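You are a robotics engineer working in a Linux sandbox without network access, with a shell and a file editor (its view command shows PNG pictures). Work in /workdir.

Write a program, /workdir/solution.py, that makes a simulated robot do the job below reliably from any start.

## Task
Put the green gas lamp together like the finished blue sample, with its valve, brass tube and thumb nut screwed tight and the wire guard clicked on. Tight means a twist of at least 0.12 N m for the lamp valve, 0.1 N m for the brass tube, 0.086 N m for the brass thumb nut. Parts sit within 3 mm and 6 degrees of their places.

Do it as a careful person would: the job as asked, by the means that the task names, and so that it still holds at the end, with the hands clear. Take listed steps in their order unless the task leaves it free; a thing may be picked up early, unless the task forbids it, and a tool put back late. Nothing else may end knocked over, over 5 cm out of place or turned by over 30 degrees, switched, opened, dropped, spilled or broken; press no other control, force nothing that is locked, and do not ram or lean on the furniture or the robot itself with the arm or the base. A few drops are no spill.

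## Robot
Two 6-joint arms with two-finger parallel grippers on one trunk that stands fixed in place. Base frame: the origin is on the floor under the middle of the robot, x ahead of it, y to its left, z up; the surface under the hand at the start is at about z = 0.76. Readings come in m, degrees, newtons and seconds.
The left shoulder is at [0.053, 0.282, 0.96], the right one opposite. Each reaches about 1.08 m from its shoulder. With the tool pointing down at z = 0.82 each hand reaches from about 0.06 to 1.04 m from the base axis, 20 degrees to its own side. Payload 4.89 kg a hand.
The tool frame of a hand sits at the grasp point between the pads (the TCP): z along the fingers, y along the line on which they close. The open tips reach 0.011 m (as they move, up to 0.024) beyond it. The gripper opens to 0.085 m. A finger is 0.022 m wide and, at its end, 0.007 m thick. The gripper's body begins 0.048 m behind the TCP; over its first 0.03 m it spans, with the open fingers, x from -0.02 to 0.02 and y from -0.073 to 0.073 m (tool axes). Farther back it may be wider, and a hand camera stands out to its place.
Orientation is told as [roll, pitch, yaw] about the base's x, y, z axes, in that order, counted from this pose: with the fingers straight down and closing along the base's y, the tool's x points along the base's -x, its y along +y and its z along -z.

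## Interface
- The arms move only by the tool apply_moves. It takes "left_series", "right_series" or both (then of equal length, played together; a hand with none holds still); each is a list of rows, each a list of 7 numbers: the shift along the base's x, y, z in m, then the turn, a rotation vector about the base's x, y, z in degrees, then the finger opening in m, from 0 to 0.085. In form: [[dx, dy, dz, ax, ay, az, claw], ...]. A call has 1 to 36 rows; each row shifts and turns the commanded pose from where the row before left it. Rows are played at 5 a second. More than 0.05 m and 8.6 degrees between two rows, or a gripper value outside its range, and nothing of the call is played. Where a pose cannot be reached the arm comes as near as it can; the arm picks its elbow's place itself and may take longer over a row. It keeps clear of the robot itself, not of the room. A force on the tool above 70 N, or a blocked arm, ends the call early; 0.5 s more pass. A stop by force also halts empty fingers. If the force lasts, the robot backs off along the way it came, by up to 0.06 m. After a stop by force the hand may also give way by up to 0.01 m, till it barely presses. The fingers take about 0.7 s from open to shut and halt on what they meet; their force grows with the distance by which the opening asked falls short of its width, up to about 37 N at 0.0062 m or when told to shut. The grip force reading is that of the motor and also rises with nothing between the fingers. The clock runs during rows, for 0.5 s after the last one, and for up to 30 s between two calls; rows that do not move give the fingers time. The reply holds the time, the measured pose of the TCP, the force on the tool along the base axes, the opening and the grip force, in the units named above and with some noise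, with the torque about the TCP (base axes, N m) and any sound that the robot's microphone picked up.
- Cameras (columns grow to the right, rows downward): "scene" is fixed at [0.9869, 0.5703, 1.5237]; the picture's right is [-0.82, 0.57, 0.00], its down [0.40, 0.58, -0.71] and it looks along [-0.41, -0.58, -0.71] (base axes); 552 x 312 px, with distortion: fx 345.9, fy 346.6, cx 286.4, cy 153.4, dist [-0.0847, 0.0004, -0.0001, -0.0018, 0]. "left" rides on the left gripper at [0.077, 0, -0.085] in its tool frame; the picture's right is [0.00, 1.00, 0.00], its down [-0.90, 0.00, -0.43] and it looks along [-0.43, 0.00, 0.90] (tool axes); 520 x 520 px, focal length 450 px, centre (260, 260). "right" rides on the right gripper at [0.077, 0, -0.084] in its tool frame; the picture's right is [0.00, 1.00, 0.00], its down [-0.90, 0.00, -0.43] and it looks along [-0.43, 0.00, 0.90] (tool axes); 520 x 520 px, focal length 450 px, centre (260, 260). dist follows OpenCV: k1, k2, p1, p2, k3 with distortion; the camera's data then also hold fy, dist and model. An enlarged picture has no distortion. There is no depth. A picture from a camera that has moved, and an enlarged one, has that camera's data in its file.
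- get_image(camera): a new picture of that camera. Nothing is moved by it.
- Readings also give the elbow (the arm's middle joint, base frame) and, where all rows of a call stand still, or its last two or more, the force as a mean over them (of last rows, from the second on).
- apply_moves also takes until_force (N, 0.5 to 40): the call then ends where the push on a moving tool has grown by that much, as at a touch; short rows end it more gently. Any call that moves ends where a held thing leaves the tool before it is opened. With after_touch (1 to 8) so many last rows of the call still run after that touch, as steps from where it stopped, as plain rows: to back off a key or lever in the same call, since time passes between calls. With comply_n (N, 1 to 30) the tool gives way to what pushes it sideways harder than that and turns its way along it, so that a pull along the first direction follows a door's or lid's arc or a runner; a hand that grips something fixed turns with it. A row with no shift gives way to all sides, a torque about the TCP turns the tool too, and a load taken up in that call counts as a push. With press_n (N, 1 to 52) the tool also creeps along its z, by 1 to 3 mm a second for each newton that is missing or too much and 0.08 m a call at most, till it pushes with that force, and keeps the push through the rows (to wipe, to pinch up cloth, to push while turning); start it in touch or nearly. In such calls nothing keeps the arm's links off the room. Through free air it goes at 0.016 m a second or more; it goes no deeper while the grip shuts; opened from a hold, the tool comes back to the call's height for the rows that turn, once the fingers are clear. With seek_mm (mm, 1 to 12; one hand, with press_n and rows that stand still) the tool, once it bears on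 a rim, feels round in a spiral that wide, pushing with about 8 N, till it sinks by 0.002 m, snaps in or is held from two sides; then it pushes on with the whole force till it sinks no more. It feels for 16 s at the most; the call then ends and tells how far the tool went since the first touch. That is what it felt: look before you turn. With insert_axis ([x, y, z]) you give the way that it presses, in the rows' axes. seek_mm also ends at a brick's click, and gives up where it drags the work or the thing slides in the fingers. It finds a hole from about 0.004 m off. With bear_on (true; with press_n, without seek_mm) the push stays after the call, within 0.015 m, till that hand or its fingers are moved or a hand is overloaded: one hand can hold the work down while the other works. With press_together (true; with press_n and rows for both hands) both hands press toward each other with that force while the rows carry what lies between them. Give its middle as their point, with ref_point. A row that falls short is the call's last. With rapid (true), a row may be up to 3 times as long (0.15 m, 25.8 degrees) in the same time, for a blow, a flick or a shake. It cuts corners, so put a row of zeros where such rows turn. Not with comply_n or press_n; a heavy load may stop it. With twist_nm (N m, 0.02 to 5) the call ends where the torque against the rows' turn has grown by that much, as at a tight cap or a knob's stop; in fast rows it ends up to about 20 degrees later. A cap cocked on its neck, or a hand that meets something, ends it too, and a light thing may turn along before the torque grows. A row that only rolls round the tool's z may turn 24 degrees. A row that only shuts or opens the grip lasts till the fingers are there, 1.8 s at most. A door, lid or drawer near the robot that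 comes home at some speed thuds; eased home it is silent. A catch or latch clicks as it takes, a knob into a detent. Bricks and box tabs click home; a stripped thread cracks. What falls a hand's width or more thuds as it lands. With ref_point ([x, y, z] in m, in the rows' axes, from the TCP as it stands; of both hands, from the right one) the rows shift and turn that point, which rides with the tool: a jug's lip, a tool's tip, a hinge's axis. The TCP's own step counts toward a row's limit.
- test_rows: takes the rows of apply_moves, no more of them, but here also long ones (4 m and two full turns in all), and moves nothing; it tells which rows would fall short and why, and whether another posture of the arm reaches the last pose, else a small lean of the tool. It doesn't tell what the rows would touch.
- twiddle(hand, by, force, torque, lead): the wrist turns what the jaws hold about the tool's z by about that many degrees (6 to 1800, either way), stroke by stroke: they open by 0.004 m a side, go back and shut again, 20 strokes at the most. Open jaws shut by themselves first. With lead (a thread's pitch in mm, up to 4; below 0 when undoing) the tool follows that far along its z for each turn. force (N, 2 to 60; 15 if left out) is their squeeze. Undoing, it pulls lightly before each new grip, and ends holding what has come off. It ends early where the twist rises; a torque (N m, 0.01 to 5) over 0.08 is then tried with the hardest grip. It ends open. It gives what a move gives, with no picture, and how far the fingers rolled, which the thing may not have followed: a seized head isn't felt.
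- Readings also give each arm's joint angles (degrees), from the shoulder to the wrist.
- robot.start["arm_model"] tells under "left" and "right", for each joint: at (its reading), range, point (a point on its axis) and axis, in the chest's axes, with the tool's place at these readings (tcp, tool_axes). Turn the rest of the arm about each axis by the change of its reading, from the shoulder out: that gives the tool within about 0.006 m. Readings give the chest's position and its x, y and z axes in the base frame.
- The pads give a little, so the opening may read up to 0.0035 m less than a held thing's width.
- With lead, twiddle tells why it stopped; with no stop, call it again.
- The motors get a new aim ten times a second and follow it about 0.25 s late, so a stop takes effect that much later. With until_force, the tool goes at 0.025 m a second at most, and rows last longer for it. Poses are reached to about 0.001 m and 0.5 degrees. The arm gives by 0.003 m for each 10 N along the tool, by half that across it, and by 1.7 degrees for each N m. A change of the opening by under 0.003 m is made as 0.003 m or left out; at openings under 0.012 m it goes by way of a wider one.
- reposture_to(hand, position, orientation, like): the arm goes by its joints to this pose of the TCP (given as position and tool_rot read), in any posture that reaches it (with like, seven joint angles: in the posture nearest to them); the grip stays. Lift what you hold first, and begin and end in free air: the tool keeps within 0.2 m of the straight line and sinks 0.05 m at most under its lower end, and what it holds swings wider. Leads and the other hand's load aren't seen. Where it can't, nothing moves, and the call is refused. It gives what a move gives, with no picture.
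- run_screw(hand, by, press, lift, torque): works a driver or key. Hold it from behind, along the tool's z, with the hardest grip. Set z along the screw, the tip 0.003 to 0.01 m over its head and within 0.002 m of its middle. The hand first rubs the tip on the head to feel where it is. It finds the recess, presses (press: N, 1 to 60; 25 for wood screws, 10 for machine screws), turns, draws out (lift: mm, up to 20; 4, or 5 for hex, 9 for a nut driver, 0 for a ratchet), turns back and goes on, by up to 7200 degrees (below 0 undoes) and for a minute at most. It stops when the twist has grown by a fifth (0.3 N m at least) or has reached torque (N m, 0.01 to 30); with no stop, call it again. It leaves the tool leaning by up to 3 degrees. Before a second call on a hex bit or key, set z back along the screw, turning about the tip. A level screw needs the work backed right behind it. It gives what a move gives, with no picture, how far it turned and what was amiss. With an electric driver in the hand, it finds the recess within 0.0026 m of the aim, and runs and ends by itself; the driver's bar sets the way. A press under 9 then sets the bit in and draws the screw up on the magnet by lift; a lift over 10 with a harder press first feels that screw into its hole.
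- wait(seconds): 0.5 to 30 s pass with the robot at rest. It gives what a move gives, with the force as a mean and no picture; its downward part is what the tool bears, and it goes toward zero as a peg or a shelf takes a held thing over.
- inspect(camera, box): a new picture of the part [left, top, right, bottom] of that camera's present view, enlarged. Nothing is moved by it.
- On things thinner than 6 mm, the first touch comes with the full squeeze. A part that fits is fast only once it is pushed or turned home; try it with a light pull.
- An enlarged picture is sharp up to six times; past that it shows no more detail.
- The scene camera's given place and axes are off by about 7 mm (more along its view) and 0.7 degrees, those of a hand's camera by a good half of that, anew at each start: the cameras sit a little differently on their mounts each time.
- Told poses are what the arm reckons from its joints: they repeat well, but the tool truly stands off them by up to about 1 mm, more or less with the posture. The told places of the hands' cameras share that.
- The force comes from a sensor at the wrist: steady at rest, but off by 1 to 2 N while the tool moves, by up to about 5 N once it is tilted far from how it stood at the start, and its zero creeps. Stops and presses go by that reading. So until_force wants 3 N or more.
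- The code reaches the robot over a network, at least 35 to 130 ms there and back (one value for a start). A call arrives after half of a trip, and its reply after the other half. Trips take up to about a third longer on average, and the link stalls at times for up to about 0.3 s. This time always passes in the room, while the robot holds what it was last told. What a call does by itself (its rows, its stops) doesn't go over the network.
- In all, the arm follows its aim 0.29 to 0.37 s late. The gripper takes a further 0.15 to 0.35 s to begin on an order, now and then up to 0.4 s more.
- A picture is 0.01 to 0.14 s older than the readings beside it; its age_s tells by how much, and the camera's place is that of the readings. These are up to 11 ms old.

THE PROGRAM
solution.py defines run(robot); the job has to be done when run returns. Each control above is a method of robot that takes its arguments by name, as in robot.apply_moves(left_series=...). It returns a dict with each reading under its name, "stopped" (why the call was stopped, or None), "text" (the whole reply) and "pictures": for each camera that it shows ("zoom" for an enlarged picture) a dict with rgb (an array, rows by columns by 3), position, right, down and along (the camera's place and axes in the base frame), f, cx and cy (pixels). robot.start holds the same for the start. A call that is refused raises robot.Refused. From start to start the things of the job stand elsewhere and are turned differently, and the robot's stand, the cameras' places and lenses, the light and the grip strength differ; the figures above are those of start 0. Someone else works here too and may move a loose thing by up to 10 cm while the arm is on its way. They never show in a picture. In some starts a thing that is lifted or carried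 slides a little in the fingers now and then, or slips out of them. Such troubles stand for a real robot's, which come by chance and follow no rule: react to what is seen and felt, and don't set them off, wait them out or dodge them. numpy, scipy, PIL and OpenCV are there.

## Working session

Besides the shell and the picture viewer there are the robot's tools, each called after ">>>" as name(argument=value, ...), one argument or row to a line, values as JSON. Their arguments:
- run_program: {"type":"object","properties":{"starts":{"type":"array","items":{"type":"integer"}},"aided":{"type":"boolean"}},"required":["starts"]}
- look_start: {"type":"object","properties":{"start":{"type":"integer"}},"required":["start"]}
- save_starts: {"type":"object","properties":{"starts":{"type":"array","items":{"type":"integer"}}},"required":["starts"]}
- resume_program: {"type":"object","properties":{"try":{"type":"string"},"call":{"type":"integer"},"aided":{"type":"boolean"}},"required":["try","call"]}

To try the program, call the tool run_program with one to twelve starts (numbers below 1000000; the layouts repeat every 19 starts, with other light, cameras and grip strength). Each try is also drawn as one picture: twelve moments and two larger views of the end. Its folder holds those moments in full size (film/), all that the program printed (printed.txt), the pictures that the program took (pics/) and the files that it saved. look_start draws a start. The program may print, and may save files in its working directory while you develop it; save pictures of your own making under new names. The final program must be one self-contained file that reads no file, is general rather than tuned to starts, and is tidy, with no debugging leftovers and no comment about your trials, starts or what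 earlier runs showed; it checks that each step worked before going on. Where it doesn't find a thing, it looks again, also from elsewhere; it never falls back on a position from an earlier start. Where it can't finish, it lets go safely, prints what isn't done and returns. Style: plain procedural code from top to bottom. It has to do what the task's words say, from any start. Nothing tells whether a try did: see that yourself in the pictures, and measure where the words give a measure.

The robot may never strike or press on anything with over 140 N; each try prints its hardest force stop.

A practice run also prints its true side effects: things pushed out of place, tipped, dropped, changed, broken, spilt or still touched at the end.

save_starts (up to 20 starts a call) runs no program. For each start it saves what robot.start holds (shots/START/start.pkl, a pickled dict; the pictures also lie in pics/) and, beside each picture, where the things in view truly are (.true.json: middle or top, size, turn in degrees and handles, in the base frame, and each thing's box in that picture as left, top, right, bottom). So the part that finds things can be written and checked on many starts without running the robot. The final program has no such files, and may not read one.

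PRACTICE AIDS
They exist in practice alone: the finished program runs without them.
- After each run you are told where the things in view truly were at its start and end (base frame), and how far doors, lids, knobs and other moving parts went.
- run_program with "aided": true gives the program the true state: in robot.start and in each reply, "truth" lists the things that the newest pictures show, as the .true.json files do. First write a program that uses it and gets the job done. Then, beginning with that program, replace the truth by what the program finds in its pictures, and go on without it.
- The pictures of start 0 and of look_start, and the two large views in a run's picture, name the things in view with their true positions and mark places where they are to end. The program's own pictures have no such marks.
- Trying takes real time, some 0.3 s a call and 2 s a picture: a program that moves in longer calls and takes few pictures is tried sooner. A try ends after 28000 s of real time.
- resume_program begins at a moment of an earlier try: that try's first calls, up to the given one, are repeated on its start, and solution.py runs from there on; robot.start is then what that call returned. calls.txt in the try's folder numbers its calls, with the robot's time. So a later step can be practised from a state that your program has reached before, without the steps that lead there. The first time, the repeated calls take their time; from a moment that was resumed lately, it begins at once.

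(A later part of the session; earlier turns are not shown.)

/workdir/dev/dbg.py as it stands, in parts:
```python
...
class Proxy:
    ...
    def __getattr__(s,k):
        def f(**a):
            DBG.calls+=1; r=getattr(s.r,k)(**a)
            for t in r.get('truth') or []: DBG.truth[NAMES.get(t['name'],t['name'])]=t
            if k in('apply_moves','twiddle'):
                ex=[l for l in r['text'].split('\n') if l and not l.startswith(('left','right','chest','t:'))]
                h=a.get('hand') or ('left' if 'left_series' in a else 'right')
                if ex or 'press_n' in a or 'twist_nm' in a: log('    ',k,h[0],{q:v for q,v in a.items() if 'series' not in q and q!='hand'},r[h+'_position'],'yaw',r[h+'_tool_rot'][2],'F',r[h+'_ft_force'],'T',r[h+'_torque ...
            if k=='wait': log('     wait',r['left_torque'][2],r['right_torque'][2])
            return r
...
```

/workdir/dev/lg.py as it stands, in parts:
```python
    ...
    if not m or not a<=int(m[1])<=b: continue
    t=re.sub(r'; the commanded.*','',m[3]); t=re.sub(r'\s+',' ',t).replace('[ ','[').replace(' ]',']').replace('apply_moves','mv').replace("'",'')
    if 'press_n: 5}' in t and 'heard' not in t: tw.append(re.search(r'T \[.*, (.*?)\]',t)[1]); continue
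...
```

```bash
cd /workdir && grep -B32 "UNDO nut" runs/054_start86/log.txt | grep "apply_moves\|wait\|turn_tight\|tighten" | sed 's/apply_moves//; s/; the commanded.*//' | cut -c1-190
```

```text
[479 1143.1]       r {'twist_nm': 0.06} [0.7514, -0.0217, 1.0329] yaw -79.9 F [-0.3, -0.5, -0.1] T [-0.01, -0.08, 0.0] w 0.0219 
[484 1159.8]       r {'twist_nm': 0.06} [0.7512, -0.0217, 1.0326] yaw -79.7 F [0.2, -0.3, 0.0] T [-0.01, -0.03, -0.02] w 0.0216 
[489 1178.0]       r {'twist_nm': 0.06} [0.7513, -0.0216, 1.0315] yaw -80.0 F [-0.8, -0.2, 0.2] T [-0.02, -0.12, 0.01] w 0.0219 
[494 1193.2]       r {'twist_nm': 0.06} [0.7513, -0.0214, 1.031] yaw -79.8 F [-0.5, 0.1, 0.1] T [-0.04, -0.07, -0.02] w 0.0216 
[499 1213.2]       r {'twist_nm': 0.06} [0.7512, -0.0215, 1.0309] yaw -79.8 F [0.4, -0.3, 2.9] T [0.01, -0.03, 0.01] w 0.0216 
[504 1230.6]       r {'twist_nm': 0.06} [0.7514, -0.0217, 1.0297] yaw -79.7 F [-0.3, -0.4, 0.4] T [0.0, -0.05, 0.0] w 0.0216 
[509 1249.6]       r {'twist_nm': 0.06} [0.7511, -0.0218, 1.0296] yaw -24.8 F [-0.2, -0.5, 2.7] T [0.04, -0.07, 0.0] w 0.0216 
[510 1259.5]       r {'twist_nm': 0.06} [0.7512, -0.0217, 1.0295] yaw -80.0 F [0.1, 0.2, 2.6] T [-0.06, -0.01, -0.01] w 0.0216 
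[515 1271.9]       r {'twist_nm': 0.06} [0.7516, -0.0218, 1.0287] yaw 150.9 F [-0.2, 0.1, 0.3] T [-0.04, -0.06, -0.07] w 0.0219 stopped in row 13 (right hand): the torque grew by the amount 
[516 1276.4]       r {'press_n': 5} [0.7515, -0.0218, 1.0287] yaw 146.1 F [-0.6, 0.2, 5.5] T [-0.09, -0.07, 0.06] w 0.0219 
[517 1278.1]       r {'press_n': 5} [0.7515, -0.0218, 1.0287] yaw 141.3 F [-0.5, -0.2, 5.9] T [-0.05, -0.05, 0.1] w 0.0219 
[518 1279.8]       r {'press_n': 5} [0.7515, -0.0218, 1.0286] yaw 136.3 F [-0.8, -0.1, 5.8] T [-0.04, -0.07, 0.09] w 0.0216 
[519 1281.5]       r {'press_n': 5} [0.7516, -0.0219, 1.0284] yaw 131.2 F [-1.0, 0.0, 5.3] T [-0.09, -0.04, 0.07] w 0.0216 
[520 1283.2]       r {'press_n': 5} [0.7516, -0.022, 1.0283] yaw 126.2 F [-0.4, 0.2, 4.0] T [-0.07, -0.1, 0.13] w 0.0216 
[521 1284.9]       r {'press_n': 1} [0.7516, -0.022, 1.0283] yaw 126.1 F [-0.4, 0.0, 0.3] T [-0.03, -0.13, 0.07] w 0.0216 
[521 1286.4]   turn_tight -> 0.157 zero -0.027 proud 0.1
[524 1289.7]   tighten -> cartridge 87.0 valve -25.0 holder 78.0 tube -16.0 burner -49.0 mantle 154.0 glass -13.0 guard 103.0 hood 81.0 nut -39.0
[529 1302.4]      wait 0.02 -0.02
[532 1305.5]       r {'press_n': 3} [0.7505, -0.021, 1.0287] yaw -37.2 F [-0.4, 0.5, 2.5] T [-0.09, -0.1, -0.07] w 0.0219 
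[533 1307.3]       r {'press_n': 3} [0.7504, -0.021, 1.0287] yaw -34.2 F [-0.4, 0.0, 2.8] T [0.0, -0.09, -0.03] w 0.0219 
[534 1309.0]       r {'press_n': 3} [0.7503, -0.021, 1.0287] yaw -31.2 F [-0.3, 0.1, 3.3] T [-0.04, -0.06, -0.04] w 0.0219 
[535 1310.7]       r {'press_n': 3} [0.7502, -0.0212, 1.0287] yaw -28.4 F [-0.7, -0.5, 3.1] T [0.0, -0.12, -0.05] w 0.0219 
[536 1312.4]       r {'press_n': 3} [0.75, -0.0213, 1.0287] yaw -25.3 F [0.2, 0.0, 3.3] T [-0.01, -0.01, -0.04] w 0.0219 
[537 1314.1]       r {'press_n': 3} [0.7504, -0.0214, 1.0287] yaw -22.2 F [-0.4, -0.3, 3.0] T [-0.02, -0.07, -0.04] w 0.0219 
[538 1315.8]       r {'press_n': 3} [0.7502, -0.0214, 1.0287] yaw -19.1 F [-0.4, 0.0, 3.3] T [0.0, -0.1, -0.05] w 0.0219 
[539 1317.5]       r {'press_n': 3} [0.7504, -0.0213, 1.0287] yaw -16.2 F [-0.3, -0.4, 3.3] T [0.02, -0.02, -0.06] w 0.0219 
[540 1319.2]       r {'press_n': 3} [0.7502, -0.0213, 1.0287] yaw -13.0 F [-0.4, 0.1, 3.1] T [-0.05, -0.07, -0.05] w 0.0219 
```

```bash
cd /workdir && cat src/80_mount.py && cat exp/undo.py
```

```text
# ---------------------------------------------------------------- mounting

# What a part is aimed at, how far over its seat it clears the lamp, and how far over it it first touches (mm).
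FITS = dict(valve=("nipple", 7, 4.5), holder=("neck", 9, 0), tube=("neck", 6, 4), burner=("tube", 9, 0),
            mantle=("burner", 10.5, 0), glass=("holder", 70, 0), guard=("holder", 78, 1.6), hood=("boss", 26, 0),
            nut=("stud", 6, 4.8))
# Threads: the lead (mm), the most turn that they take (degrees), the twist asked for and the twist to turn to (N m).
THREADS = dict(valve=(1.65, 1500, 0.12, 0.18), tube=(1.45, 1500, 0.1, 0.14), nut=(0.94, 2400, 0.086, 0.14))
FIRST_TURN, LAST_TURN = 90, 60  # degrees that are kept for starting a thread and for tightening it
OVER_KNOB = 0.027  # finger tips this high over the valve's foot pass over its knob


def seat_of(name, proud=0.0):
    return now.things["cartridge"][0] + UP * (SEAT[name] + proud), now.things["cartridge"][1]


def aim_at(hand, mark, pose):
    """Measures where the lamp's axis is, by a round piece of it that is near pose."""
    by = (measure(hand, mark, pose, 0.008)[0] - pose[0]) * [1, 1, 0]
    now.things.update({name: shifted(now.things[name], by) for name in now.built})


def best_yaw(hand, poses_for, *without):
    """The tool's axes at which all of poses_for(axes) have the most room beside the lamp."""
    around, options = posts(*now.built, *without), []
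    for yaw in range(-180, 180, 10):
        poses = poses_for(tool_axes(yaw))
        rolls = [joints_for(hand, pose)[5] for pose in poses]
        room = min(clearance(hand, pose, width(hand) + SPARE, around) for pose in poses)
        if room > 0.004 and np.ptp(rolls) < 180:
            options.append((min(room, 0.03) - max(strain(hand, pose) for pose in poses) + now.chance.uniform(0, 0.003 * now.setbacks), yaw))
    if not options:
        raise Setback(f"the {hand} hand has no room over the lamp")
    return tool_axes(max(options)[1])


def screwed(pose, degrees, axis=None):
    """The pose turned clockwise, seen from above, on the spot or about the vertical through the point axis."""
    spin = turn(UP, -degrees)
    return pose[0] if axis is None else axis + spin @ (pose[0] - axis), spin @ pose[1]


def press(hand, force, poses=None, **seek):
    stopped = play(hand, poses or [now.aim[hand]] * 8, press_n=force, **seek)
    now.aim[hand] = tool(hand) if seek else (np.append(now.aim[hand][0][:2], tool(hand)[0][2]), now.aim[hand][1])
    if stopped and not seek:
        raise Setback(f"the {hand} hand was stopped: {stopped}")


def leave_on_lamp(hand, name):
    """Lets go of a part and makes sure by a picture that it sits on the lamp."""
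    now.things[name] = seat_of(name, now.proud)
    let_go(hand, 0.05)
    if not shows_at(hand, name, now.things[name]):
        raise Setback(f"the {name} doesn't show in its place on the lamp")


def put_on(name):
    """Sets the part on the lamp; a screw part is given its first turn."""
    hand = fetch(name)
    mark, clear, touch = FITS[name][0], FITS[name][1] * MM, FITS[name][2] * MM
    now.offered, now.proud, now.sounds = name, touch, []

    def tool_at(axes, height, aside=0.0):
        return seat_of(name)[0] + UP * height - axes @ (now.load[hand][1][0] + EX * aside), axes

    def poses_for(axes):
        turned = turn(UP, -FIRST_TURN * (name in THREADS)) @ axes
        return [tool_at(axes, clear + 0.015, 0.055), tool_at(axes, clear + 0.015), tool_at(axes, 0), tool_at(turned, 0)]

    def height_over_seat():
        return tool(hand)[0][2] - tool_at(axes, 0)[0][2]

    axes = best_yaw(hand, poses_for)
    look = poses_for(axes)[0]
    while -1 < clearance(hand, look, width(hand), posts(), now.load[hand]) < 0.002 and look[0][2] < 1.15:
        look = shifted(look, UP * 0.004)
    travel(hand, look)
    aim_at(hand, mark, seat_of(mark))
    if not check_hold(hand) or tilt_of(now.load[hand][1]) < 177:
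        raise Setback(f"the {name} sits askew in the fingers")
    beside, over = poses_for(axes)[:2]
    glide(hand, line(now.aim[hand], beside, 0.02) + line(beside, over, 0.02) + [over] + line(over, tool_at(axes, clear + 0.005), 0.01))
    touched = feel(hand, tool_at(axes, touch - 0.008), 4, 0.0015)
    most = touch + (1.3 if name in THREADS else 3) * MM
    if height_over_seat() > most:
        check_hold(hand)
    if touched and most < height_over_seat() < clear + 0.002:
        press(hand, 6, seek_mm=2)
        press(hand, 1)
    if not (touched and holds(hand)) or height_over_seat() > most:
        raise Setback(f"the {name} stopped {height_over_seat() / MM:.1f} mm over its seat")
    if name in THREADS:
        start, axis = now.aim[hand], compose(now.aim[hand], now.load[hand][1])[0]
        press(hand, 5, [screwed(start, angle, axis) for angle in np.linspace(0, FIRST_TURN, 13)[1:]])
        press(hand, 1, [now.aim[hand]] * 4)
    leave_on_lamp(hand, name)
    now.built.append(name)


def go_over_lamp(name, tips):
    """Brings a hand to look at a part on the lamp. Gives the hand, and the tool's place over the
    part's foot and its axes when the finger tips are that far over the foot."""
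    size = TOP_GRIPS[name][0] * MM
    hand, over = min(SIDE, key=lambda hand: now.parked[hand]), UP * (tips + tip_length(size))
    now.things[name] = seat_of(name, now.proud)

    def poses_for(axes):
        at = now.things[name][0] + over, axes
        return [shifted(backed(at, 0.05), -axes[:, 0] * 0.055), backed(at, 0.05), at, screwed(at, 50), screwed(at, -50)]

    axes = best_yaw(hand, poses_for, name)
    travel(hand, poses_for(axes)[0], size + SPARE)
    return hand, over, axes


def is_on_lamp(name):
    """Looks whether a part that was brought to the lamp has stayed in its place there."""
    elsewhere = now.things.get(name)
    try:
        hand, _, _ = go_over_lamp(name, TOP_GRIPS[name][1] * MM)
        found = measure(hand, ROUND.get(name, name), now.things[name], 0.008)
        if shows_at(hand, name, found):
            return True
    except Setback:
        pass
    del now.things[name]
    if elsewhere is not None:
        now.things[name] = elsewhere
    return False


def reach_round(name, tips):
    """Brings open fingers round a part on the lamp, with the tool on the lamp's axis; gives the hand."""
    hand, over, axes = go_over_lamp(name, tips)
    aim_at(hand, ROUND.get(name, name), now.things[name])
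    come_to(hand, name, (now.things[name][0] + over, axes), 0.05)
    return hand


def free_turn(hand, way):
    """How many degrees the tool can turn from where it is: clockwise if way is 1, else the other way."""
    around, roll = posts(*now.built), joints_for(hand, now.aim[hand])[5]
    for degrees in range(10, 360, 10):
        pose = screwed(now.aim[hand], way * degrees)
        if abs(joints_for(hand, pose)[5] - roll) > degrees + 5 or clearance(hand, pose, width(hand), around) < 0.004:
            return degrees - 10


def turn_tight(hand, aimed, zero):
    """Turns on in small steps till the wrist holds the twist aimed at, or hardly any. Gives the most that it held."""
    twists = []
    while len(twists) < LAST_TURN // 5 - 1:
        press(hand, 5, [screwed(now.aim[hand], 5)] * 5)
        twists.append(now.reading[hand + "_torque"][2] - zero)
        if twists[-1] > aimed or len(twists) > 3 and max(twists) < 0.07:
            break
    press(hand, 1, [now.aim[hand]] * 4)
    return max(twists)


def tighten(name):
    """Screws a part down in strokes, slowly near its seat, since a stop at speed turns back and loosens
    the threads below. Wherever the twist rises, it tries whether the part gets tight."""
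    lead, turn_left, asked, aimed = THREADS[name]
    size, tips = TOP_GRIPS[name][0] * MM, OVER_KNOB if name == "valve" else TOP_GRIPS[name][1] * MM
    hand = reach_round(name, tips)
    back, ahead = free_turn(hand, -1), free_turn(hand, 1)
    axes, stroke = screwed(now.aim[hand], -back)[1], back + ahead - LAST_TURN
    zeros, twists = [], [0.0]

    def tool_at(degrees):
        proud = max(now.proud - lead * MM * degrees / 360, 0)
        return screwed((seat_of(name, proud)[0] + UP * (tips + tip_length(size)), axes), degrees)

    while twists[-1] < aimed and min(twists[-2:]) < asked + 0.015:
        if turn_left < 0 or len(twists) > 8:
            raise Setback(f"the {name} turns on without getting tight")
        set_claw(hand, size + SPARE)
        play(hand, [screwed(now.aim[hand], -angle) for angle in np.linspace(0, back, int(abs(back) / 22) + 2)[1:]])
        zeros.append(now.reading[hand + "_torque"][2])
        move(hand, tool_at(0))
        zeros.append(now.reading[hand + "_torque"][2])
        grip(hand, name, size)
        angles = [2]
        while angles[-1] < stroke:
            far_from_seat = now.proud > lead * MM * (angles[-1] + 110) / 360
            angles.append(min(angles[-1] + (7.5 if far_from_seat else 2.5), stroke))
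        if play(hand, [tool_at(angle) for angle in angles], twist_nm=min(0.04 + 0.02 * len(twists), 0.1)):
            twists.append(turn_tight(hand, aimed, np.mean(zeros[-6:])))
        back = (turn_between(tool(hand)[1], axes)[2] + 10) % 360 - 10
        turn_left, now.proud = turn_left - back, max(now.proud - lead * MM * back / 360, 0)
    now.proud = 0.0
    leave_on_lamp(hand, name)


def has_clicked():
    return any("snap" in sound or "click" in sound for sound in now.sounds)


def click_on():
    """Presses the guard down harder and harder till it clicks; if no click is heard, a light pull tells."""
    hand = reach_round("guard", TOP_GRIPS["guard"][1] * MM)
    grip(hand, "guard", TOP_GRIPS["guard"][0] * MM)
    for force in (12, 22, 32, 42, 52):
        if not has_clicked():
            press(hand, force)
    press(hand, 1)
    fast = has_clicked() or feel(hand, shifted(now.aim[hand], UP * 0.006), 3, 0.0004)
    press(hand, 1, [now.aim[hand]] * 4)
    if not fast:
        raise Setback("the guard didn't click")
    now.proud = 0.0
    leave_on_lamp(hand, "guard")


def mount(name):
    if gap(now.things["cartridge"][0], now.spot) > 0.015 and len(now.built) == 1:
        bring_cartridge()
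    if name not in now.built and name == now.offered and is_on_lamp(name):
        now.built.append(name)
    if name not in now.built:
        put_on(name)
    if name in THREADS:
        tighten(name)
    if name == "guard":
        click_on()

_tighten2=tighten
def tighten(name):
    _tighten2(name)
    size, tips = TOP_GRIPS[name][0] * MM, OVER_KNOB if name == "valve" else TOP_GRIPS[name][1] * MM
    hand=reach_round(name,tips); z=call('wait',seconds=1)[hand+'_torque'][2]; grip(hand,name,size); out=[]
    def yaws():
        now.robot.get_image(camera=hand); return '/'.join('%d'%DBG.truth[n]['yaw'] for n in ('cartridge','valve','tube','nut') if n in now.built)
    y0=yaws()
    for k in range(9):
        press(hand,3,[screwed(now.aim[hand],-3)]*5); out.append('%.2f'%(z-now.reading[hand+'_torque'][2]))
    log('UNDO',name,' '.join(out),'yaws',y0,yaws()); press(hand,1,[now.aim[hand]]*4); let_go(hand,0.05)
    _tighten2(name)
```

```bash
cd /workdir && cat src/40_arm.py && cat src/90_run.py && cat src/85_mantle.py
```

```text
# ---------------------------------------------------------------- the arms: reach and clearance

LIMITS = np.array([[-120, 120], [-60, 105], [14, 155], [-55, 260], [26, 143], [-168, 168]])
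UPPER_ARM, FOREARM, WRIST_SIDE, WRIST_AHEAD, TOOL_LENGTH = 0.425, 0.392, 0.134, 0.1, 0.242
PARKING = np.array([0.42, 0.54, 1.08])  # where the left hand waits while the right one works; mirrored for the right


def shoulder(hand):
    return np.array([0.06, 0.42 * SIDE[hand], 0.96])


def reach_to(at):
    return min(gap(at, shoulder(hand)) for hand in SIDE)


def joints_for(hand, pose):
    """The six joint angles that put the tool at pose, elbow up; the elbow's is 0 when out of reach."""
    side, x, z = SIDE[hand], pose[1][:, 0], pose[1][:, 2]
    wrist = pose[0] - TOOL_LENGTH * z - shoulder(hand)
    swing = np.arctan2(wrist[1], wrist[0]) + np.arcsin(side * WRIST_SIDE / max(np.hypot(*wrist[:2]), WRIST_SIDE))
    ahead = heading(np.degrees(swing))
    across = cross(UP, ahead)
    link = unit(cross(across, -z) + 1e-9)
    pitch = np.arctan2(-link[2], link @ ahead)
    out, rise = wrist @ ahead - WRIST_AHEAD * np.cos(pitch), wrist[2] + WRIST_AHEAD * np.sin(pitch)
    elbow = np.arccos(np.clip((out ** 2 + rise ** 2 - UPPER_ARM ** 2 - FOREARM ** 2) / (2 * UPPER_ARM * FOREARM), -1, 1))
    lift = np.arctan2(out, rise) - np.arctan2(FOREARM * np.sin(elbow), UPPER_ARM + FOREARM * np.cos(elbow))
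    roll = -side * np.arctan2(x @ cross(z, -link), x @ -link)
    return np.degrees([-side * swing, lift, elbow, lift + elbow - pitch, np.arccos(np.clip(-side * z @ across, -1, 1)), roll])


def links_at(hand, joints):
    """The elbow, the three corners of the wrist, and the tool's axes at these joint angles."""
    side = SIDE[hand]
    _, lift, elbow, wrist, lean, roll = np.radians(joints)
    ahead = heading(-side * joints[0])
    across = cross(UP, ahead)
    link = ahead * np.cos(lift + elbow - wrist) - UP * np.sin(lift + elbow - wrist)
    corners = shoulder(hand) + np.cumsum([UPPER_ARM * (ahead * np.sin(lift) + UP * np.cos(lift)),
                                          FOREARM * (ahead * np.sin(lift + elbow) + UP * np.cos(lift + elbow)),
                                          -side * WRIST_SIDE * across, WRIST_AHEAD * link], 0)
    z = -side * across * np.cos(lean) - cross(link, across) * np.sin(lean)
    x = -link * np.cos(roll) + side * cross(z, link) * np.sin(roll)
    return corners, np.stack([x, cross(z, x), z], 1)


def tip_length(opening):
    """How far the finger tips reach beyond the TCP."""
    return np.interp(opening / MM, [8, 20, 32, 50, 60, 70, 85], [24.5, 24.3, 23.5, 20.8, 19.1, 16.3, 10.9]) * MM


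PAD = 0.011  # half a pad's width


def tip_height(pose, opening):
    """How far the lowest corner of the fingers is over the table."""
    return pose[0][2] + pose[1][2] @ [0, 0, tip_length(opening)] - np.abs(pose[1][2]) @ [PAD, opening / 2 + 0.007, 0] - TABLE


def hand_balls(opening):
    """Balls (x, y, z, radius) that cover the gripper, in the tool frame; the first twelve are the tips."""
    half, tip = opening / MM / 2, tip_length(opening) / MM
    balls = [(x, s * (half + 3.5), tip - z, 4) for z in (4, 9) for x in (-7.5, 0, 7.5) for s in (-1, 1)]
    balls += [(x, s * (half + 7), tip - z, 8) for z in (15, 24, 33) for x in (-4.5, 4.5) for s in (-1, 1)]
    balls += [(0, s * y, z, r) for s in (-1, 1)
              for y, z, r in ((half + 12, tip - 48, 16), (half + 20, tip - 64, 19), (48 + 0.15 * half, -78, 19), (24, -68, 21))]
    balls += [(0, 0, -68, 21), (81, 0, -99, 20), (55, 0, -112, 12)] + [(0, 0, z, 43) for z in range(-120, -290, -32)]
    return np.array(balls) * MM


# Balls along each part's own axis: (height, radius) in mm.
BALLS = dict(valve=[(15, 23), (28, 20)], holder=[(8, 33)], tube=[(7, 11), (20, 11), (30, 7)], burner=[(8, 14)],
             mantle=[(8, 12), (23, 12)], glass=[(10, 27), (39, 29), (68, 27)], guard=[(6, 33), (40, 35), (74, 33), (105, 10)],
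             hood=[(8, 39)], nut=[(6, 13)])
# Each thing's rough outline: (radius, up to this height) in mm.
STEPS = dict(cartridge=[(58, 22), (55, 72), (41, 88), (18, 103)], sample=[(59, 75), (41, 235), (14, 256)],
             valve=[(16, 34), (4, 43)], holder=[(33, 15)], tube=[(9, 35)], burner=[(11, 21)], mantle=[(11, 33)],
             glass=[(25, 78)], guard=[(32, 85), (9, 114)], hood=[(38, 6), (22, 10), (11, 21)], nut=[(11, 13)])


def posts_of(name, pose):
    """Vertical cylinders (x, y, radius, top) that cover a thing."""
    at, axes = pose
    steps = np.array(STEPS[name]) * MM
    if not is_lying(pose):
        found = [(*at[:2], r, at[2] + h * (axes[2, 2] > 0)) for r, h in steps]
    else:
        found, across = [], unit(cross(UP, axes[:, 2]))
        for height in np.linspace(0.004, steps[-1, 1] - 0.004, int(steps[-1, 1] / 0.012) + 2):
            r, middle = steps[steps[:, 1] >= height][0, 0], at + axes[:, 2] * height
            for aside in np.linspace(-1, 1, int(r / 0.007)) * max(r - 0.009, 0) if r > 0.014 else [0]:
                found.append((*(middle + across * aside)[:2], min(r + MM, 0.011), middle[2] + r))
    if name == "valve":
        knob = at + axes @ [0.022, 0, 0.0177]
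        found.append((*knob[:2], 0.011, knob[2] + 0.008))
    if name in ("cartridge", "sample"):
        found += [(*(at + axes @ heading(a) * r)[:2], 0.015, at[2] + 0.02) for a in FEET for r in (0.065, 0.082)]
    return found


def posts(*without):
    things = [post for name, pose in now.things.items() if name not in without for post in posts_of(name, pose)]
    return np.array(things + now.clutter + [(9, 9, 0, 0)])


def distances(points, around):
    """From each point to the nearest post."""
    beside = np.hypot(points[:, :1] - around[:, 0], points[:, 1:2] - around[:, 1]) - around[:, 2]
    return np.sqrt((np.maximum(beside, 0) ** 2 + np.maximum(points[:, 2:] - around[:, 3], 0) ** 2).min(1))


def clearance(hand, pose, opening, around, load=None):
    """The least room (m) between the arm with its load and the posts or the table; -1 if out of reach."""
    joints = joints_for(hand, pose)
    if (joints < LIMITS[:, 0]).any() or (joints > LIMITS[:, 1]).any():
        return -1.0
    corners, balls = links_at(hand, joints)[0], hand_balls(opening)
    if gap(corners[-1], PARKING * [1, -SIDE[hand], 1]) < 0.2:
        return -1.0
    if load:
        name, held = load
        balls = np.vstack([balls] + [[*(held[0] + held[1][:, 2] * h * MM), r * MM] for h, r in BALLS[name]])
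    steps = np.array([-0.25, 0, 0.25, 0.5, 0.75, 0.88, 1])[:, None]
    arm = np.vstack([a + steps * (b - a) for a, b in zip(corners, corners[1:])])
    centres = np.vstack([arm, balls[:, :3] @ pose[1].T + pose[0]])
    radii = np.r_[np.full(len(arm), 0.05), balls[:, 3]]
    room = (distances(centres, around) - radii).min()
    bulky = np.r_[0:len(arm), len(arm) + 24:len(centres) - (len(BALLS[load[0]]) if load else 0)]
    return min(room, (centres[bulky, 2] - radii[bulky]).min() - TABLE)


# ---------------------------------------------------------------- the arms: moving

def call(control, **arguments):
    try:
        now.reading = getattr(now.robot, control)(**arguments)
    except now.robot.Refused as refusal:
        raise Setback(f"{control} was refused: {refusal}")
    now.sounds += [text for text in now.reading["text"].splitlines() if text.startswith("heard")]
    return now.reading


def tool(hand):
    """The measured pose of the TCP, in heights that put the table at TABLE."""
    rotation = Rotation.from_euler("xyz", now.reading[hand + "_tool_rot"], degrees=True).as_matrix()
    return np.array(now.reading[hand + "_position"]) - UP * now.rise[hand], rotation @ tool_axes(0)


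def width(hand):
    return now.reading[hand + "_grip_width"]


def play(hand, poses, **options):
    """Plays the poses, one a row. Gives the reason if the robot stopped early."""
    rows = [[*(b[0] - a[0]), *turn_between(a[1], b[1]), now.claw[hand]] for a, b in zip([now.aim[hand]] + poses, poses)]
    for first in range(0, len(rows), 36):
        stopped = call("apply_moves", **{hand + "_series": np.array(rows[first:first + 36]).tolist()}, **options)["stopped"]
        if stopped:
            now.aim[hand] = tool(hand)
            if "left the tool" in stopped:
                name, now.load[hand] = (now.load[hand] or ["part"])[0], None
                raise Setback(f"the {name} has slipped out of the fingers")
            return stopped
    now.aim[hand] = poses[-1]
    return None


def between(start, end, share):
    spin = Rotation.from_rotvec(turn_between(start[1], end[1]) * share, degrees=True).as_matrix()
    return start[0] + (end[0] - start[0]) * share, spin @ start[1]


def line(start, end, step):
    count = int(max(np.linalg.norm(end[0] - start[0]) / step, np.linalg.norm(turn_between(start[1], end[1])) / 8)) + 1
    return [between(start, end, share) for share in np.arange(1, count + 1) / count]


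def glide(hand, poses, **options):
    """Plays poses in free air, lets the arm settle and takes note of what it falls short by."""
    stopped = play(hand, poses + poses[-1:] * 2, **options)
    if stopped:
        raise Setback(f"the {hand} hand was stopped: {stopped}")
    off = np.linalg.norm(tool(hand)[0] - poses[-1][0])
    if off > 0.008:
        now.aim[hand] = tool(hand)
        raise Setback(f"the {hand} hand fell {off / MM:.0f} mm short")
    now.aim[hand] = between(poses[-1], tool(hand), 0.5 if off < MM else 1)


def move(hand, pose, step=0.02):
    glide(hand, line(now.aim[hand], pose, step))


def feel(hand, pose, force, step=0.002):
    """Moves straight toward pose till something pushes back; tells whether it did."""
    return bool(play(hand, line(now.aim[hand], pose, step), until_force=force))


def set_claw(hand, opening, pause=1):
    now.claw[hand] = float(np.clip(opening, 0, 0.085))
    play(hand, [now.aim[hand]] * pause)


def sweep(hand, start, end, step):
    """Poses on a straight line, with the wrist's joints turning evenly, so that none winds up."""
    first, last = joints_for(hand, start), joints_for(hand, end)
    if np.abs(last - first)[4:].max() < 45 and np.linalg.norm(turn_between(start[1], end[1])) < 45:
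        return line(start, end, step)
    count = int(max(np.linalg.norm(end[0] - start[0]) / step, np.linalg.norm(turn_between(start[1], end[1])) / 7.5)) + 1
    while True:
        poses = [(start[0] + (end[0] - start[0]) * t, links_at(hand, first + (last - first) * t)[1])
                 for t in np.arange(1, count + 1) / count]
        widest = max(np.linalg.norm(turn_between(a[1], b[1])) for a, b in zip([start] + poses, poses))
        if widest < 8.2:
            return poses
        count = int(count * widest / 8) + 1


HIGH = TABLE + 0.14  # with the TCP this high, the fingers pass over any loose part


def ways(start, end, loaded):
    """Many ways from one point to another by two points between, the best first. An empty hand
    crosses high if it can; a load is kept low, where it has not far to fall."""
    via = np.tile([start, start, end, end], (1800, 1, 1))
    level, uneven, sloping = via[:500], via[500:900], via[900:]
    level[:, 1:3, 2] = max(start[2], end[2]) + np.r_[np.arange(16) * 0.015, now.chance.uniform(-0.05, 0.2, 484)][:, None]
    uneven[:, 1:3, 2] += now.chance.uniform(0, 0.25, (400, 2))
    via[16:900, 1:3] += now.chance.normal([-0.04, 0, 0], [0.06, 0.06, 0.02], (884, 2, 3))
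    sloping[:, 1] += (end - start) * now.chance.uniform(-0.4, 0.9, (900, 1)).clip(0) * [1, 1, 0]
    sloping[:, 1] += now.chance.uniform([-0.05, -0.03, 0], [0.03, 0.03, 0.08], (900, 3))
    sloping[:, 2] += (sloping[:, 1] - end) * now.chance.uniform([0, 0, -0.4], [0.8, 0.8, 1], (900, 3)).clip(0)
    lengths, heights = np.linalg.norm(np.diff(via, axis=1), axis=2), via[..., 2] - TABLE
    if loaded:
        costs = (lengths * (1 + 15 * (heights[:, 1:] + heights[:, :-1]))).sum(1) / 4
    else:
        costs = lengths.sum(1) + 2 * lengths[:, 1] * (via[:, 1:3, 2].min(1) < HIGH)
    return via[np.argsort(costs + np.repeat([0, 0.06, 0.25, 0.02 if loaded else 0.25], [16, 484, 400, 900]))]


def route(hand, start, end, openings, load):
    """The best way that keeps clear, as three legs: away, across and on to the end. The fingers have
    one opening on the first and another on the rest."""
    around, options = posts(), ways(start[0], end[0], bool(load))
    ends = [(pose[0], clearance(hand, pose, opening, around, load)) for pose, opening in zip((start, end), openings)]

    def is_clear(pose, opening, margin):
        need = min([margin] + [max(room, -0.004) - 0.002 + 0.15 * np.linalg.norm(pose[0] - at) for at, room in ends])
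        far_from_ends = min(np.linalg.norm(pose[0] - at) for at, _ in ends) > 0.03
        if tip_height(pose, opening) < (0.015 if far_from_ends else min(0.002, tip_height(start, opening) - MM)):
            return False
        if load and far_from_ends:
            at, axes = compose(pose, load[1])
            lowest = min(at[2] + axes[2, 2] * h * MM - r * MM for h, r in BALLS[load[0]])
            if lowest < TABLE + 0.01 or inset(at) < 0.02:
                return False
        return clearance(hand, pose, opening, around, load) >= need

    step = 0.025 if load else 0.04
    for margin in (0.025, 0.012):
        for way in options:
            first, second = (way[1], start[1]), (way[2], end[1])
            if not (is_clear(first, max(openings), margin) and is_clear(second, openings[1], margin)):
                continue
            legs = [line(start, first, step), sweep(hand, first, second, step), line(second, end, step)]
            if all(is_clear(pose, opening, margin) for leg, opening in zip(legs, (openings[0], max(openings), openings[1])) for pose in leg):
                return [leg + leg[-1:] for leg in legs]
    raise Setback(f"no clear way for the {hand} hand")


def travel(hand, pose, opening=None):
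    """A longer move round whatever is in the way. The other hand makes room first. Down among the
    parts it goes by feel, since one of them may have been moved."""
    for other in SIDE:
        if other != hand and not now.parked[other]:
            park(other)
    now.parked[hand] = False
    up, across, down = route(hand, now.aim[hand], pose, (width(hand), opening or width(hand)), now.load[hand])
    if opening and abs(opening - width(hand)) > 2 * MM:
        glide(hand, up)
        up, now.claw[hand] = [], min(float(opening), 0.085)
    hanging = np.linalg.norm(now.load[hand][1][0]) if now.load[hand] else 0
    if pose[0][2] - hanging > HIGH or across[-1][0][2] - pose[0][2] < 0.01:
        glide(hand, up + across + down)
    else:
        count = sum(at[2] - hanging > HIGH for at, _ in down)
        glide(hand, up + across + down[:count])
        glide(hand, down[count:], until_force=10)


def park(hand):
    pose = PARKING * [1, SIDE[hand], 1], tool_axes(0)
    glide(hand, sum(route(hand, now.aim[hand], pose, [width(hand)] * 2, None), []))
    now.parked[hand] = True


def inset(at):
    """How far a point lies inside the table's edges."""
    near, far, right, left = now.table
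    return min(at[0] - near, far - at[0], at[1] - right, left - at[1])


# ---------------------------------------------------------------- the job

TRIES = 6


def retreat(hand):
    """Draws the hand back from whatever it is at; it lets go first unless it carries something."""
    now.aim[hand] = tool(hand)
    if now.load[hand] and not holds(hand):
        now.load[hand] = None
    if not now.load[hand] and holds(hand):
        set_claw(hand, width(hand) + SPARE)
    if now.load[hand] and now.load[hand][0] == "cartridge":
        feel(hand, shifted(now.aim[hand], -UP * 0.02), 4, 0.0012)
        now.things["cartridge"] = compose(tool(hand), now.load[hand][1])
        let_go(hand)
    way = UP if now.load[hand] else -now.aim[hand][1][:, 2]
    pose, around = now.aim[hand], posts()
    for _ in range(14):
        higher = shifted(pose, way * 0.01)
        if clearance(hand, pose, width(hand), around, now.load[hand]) > 0.01 and pose[0][2] > TABLE + 0.06:
            break
        pose = higher if joints_for(hand, higher)[2] > 5 else pose
    move(hand, pose, 0.006)


def empty_hands():
    """Brings the hands into the clear, and what they carry down onto the table."""
    for hand in SIDE:
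        if now.parked[hand]:
            continue
        retreat(hand)
        if now.load[hand]:
            name, held = now.load[hand]
            plan = best_move(name, now.taken, [(0.02, hand, (width(hand), held))])
            set_down(hand, plan[2] if plan else now.taken)


def put_hands_away():
    for hand in SIDE:
        if now.load[hand]:
            lower_and_let_go(hand)
        if not now.parked[hand]:
            park(hand)


def persist(step, *arguments):
    """Does a step; after a setback it empties the hands, looks over the table anew and tries again."""
    for now.setbacks in range(TRIES):
        try:
            if now.setbacks:
                empty_hands()
            if now.setbacks and step is not survey:
                survey()
            return step(*arguments)
        except Setback as setback:
            print(f"Setback: {setback}.")
    raise Setback("too many setbacks")


def begin(robot):
    now.robot, now.reading, now.chance, now.setbacks = robot, robot.start, np.random.default_rng(0), 0
    now.things, now.clutter, now.built, now.table, now.spot = {}, [], ["cartridge"], (0.3, 1.2, -0.8, 0.8), None
    now.offered, now.proud, now.sounds = None, 0.0, []
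    now.rise, now.load = dict.fromkeys(SIDE, 0.0), dict.fromkeys(SIDE)
    now.parked, now.calibrated = dict.fromkeys(SIDE, False), dict.fromkeys(SIDE, False)
    now.aim, now.claw, now.mount = {hand: tool(hand) for hand in SIDE}, dict.fromkeys(SIDE, 0.085), {}
    for hand in SIDE:
        picture = robot.start["pictures"][hand]
        axes = Rotation.from_matrix(np.stack([picture["right"], picture["down"], picture["along"]], 1)).as_matrix()
        now.mount[hand] = compose(invert(tool(hand)), (np.array(picture["position"]), axes))


def run(robot):
    begin(robot)
    to_do = list(ORDER)
    try:
        persist(survey)
        for hand in sorted(SIDE, key=lambda hand: now.parked[hand]):
            persist(calibrate, hand)
        persist(survey)
        persist(bring_cartridge)
        for name in ORDER:
            persist(make_room, name)
        for name in ORDER:
            persist(mount, name)
            to_do.remove(name)
        to_do.append("the mantle's straight seat")
        persist(straighten_mantle)
        to_do.clear()
    except Setback as setback:
        print(f"Giving up: {setback}.")
    for step in (empty_hands, put_hands_away):
        try:
            step()
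        except Setback as setback:
            print(f"Setback while clearing the hands: {setback}.")
    print("Not done: " + ", ".join(to_do) + "." if to_do else "The lamp is put together.")


# ---------------------------------------------------------------- the last look at the mantle
# It only rests on the burner and is so light that it can hop half off and lean on the glass.

def side_views():
    """Enlarged pictures of the mantle from two sides, under the hood and through the glass."""
    middle, around, beside_lamp = middle_of("mantle", seat_of("mantle")), posts(), posts(*now.built)
    options, views, yaws = [], [], []
    for hand, yaw in product(SIDE, range(-180, 180, 10)):
        axes = tool_axes(yaw, 45)
        at = middle - axes @ (now.mount[hand][0] + now.mount[hand][1][:, 2] * 0.23), axes
        if clearance(hand, at, width(hand), around) > 0.02 and sight(hand, at, middle, beside_lamp) > 0.02:
            options.append((now.chance.uniform(0, 0.003 * now.setbacks) - strain(hand, at) - 0.005 * now.parked[hand], hand, yaw, at))
    for _, hand, yaw, at in best_first(options):
        if len(views) < 2 and all(abs(heading(yaw) @ heading(other)) < 0.6 for other in yaws):
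            travel(hand, at)
            views.append(close_view(hand, "mantle", seat_of("mantle"), 0.016))
            yaws.append(yaw)
    return views


def lean_of_mantle():
    """The level direction in which the mantle leans; None if it sits straight."""
    views, seat = side_views(), seat_of("mantle")
    leans = [(way, shifted(turned_about("mantle", seat, cross(UP, way), tilt), (way * tilt / 4 + UP * 3.5) * MM))
             for way in map(heading, range(0, 360, 20)) for tilt in (26, 36)]
    match, way = best_first((sum(match_at(view, "mantle", pose) for view in views) / 2, way) for way, pose in [(None, seat)] + leans)[0]
    if match < 0.3:
        raise Setback("the mantle doesn't show on the burner")
    return way


def rock_lamp(way, degrees):
    """Tips the lamp a little by its nut and lets it rock back between the opened fingers."""
    hand = reach_round("nut", TOP_GRIPS["nut"][1] * MM)
    foot, axes = now.things["cartridge"]
    edge = foot + way * max([0.057] + [0.09 * axes @ heading(angle) @ way for angle in FEET])
    along, across = way @ now.aim[hand][1][:, :2]
    square = np.clip(np.degrees(np.arctan(across / along)), -free_turn(hand, -1), free_turn(hand, 1))
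    move(hand, screwed(now.aim[hand], square))
    grip(hand, "nut", TOP_GRIPS["nut"][0] * MM)
    move(hand, compose((edge, turn(cross(UP, way), degrees)), shifted(now.aim[hand], -edge)), 0.004)
    let_go(hand)


def straighten_mantle():
    """A mantle that leans drops back on its seat when the lamp rocks."""
    for degrees in (2, 2, 3, 3):
        way = lean_of_mantle()
        if way is None:
            return
        rock_lamp(way, degrees)
        tighten("nut")
    raise Setback("the mantle leans on the glass")
```

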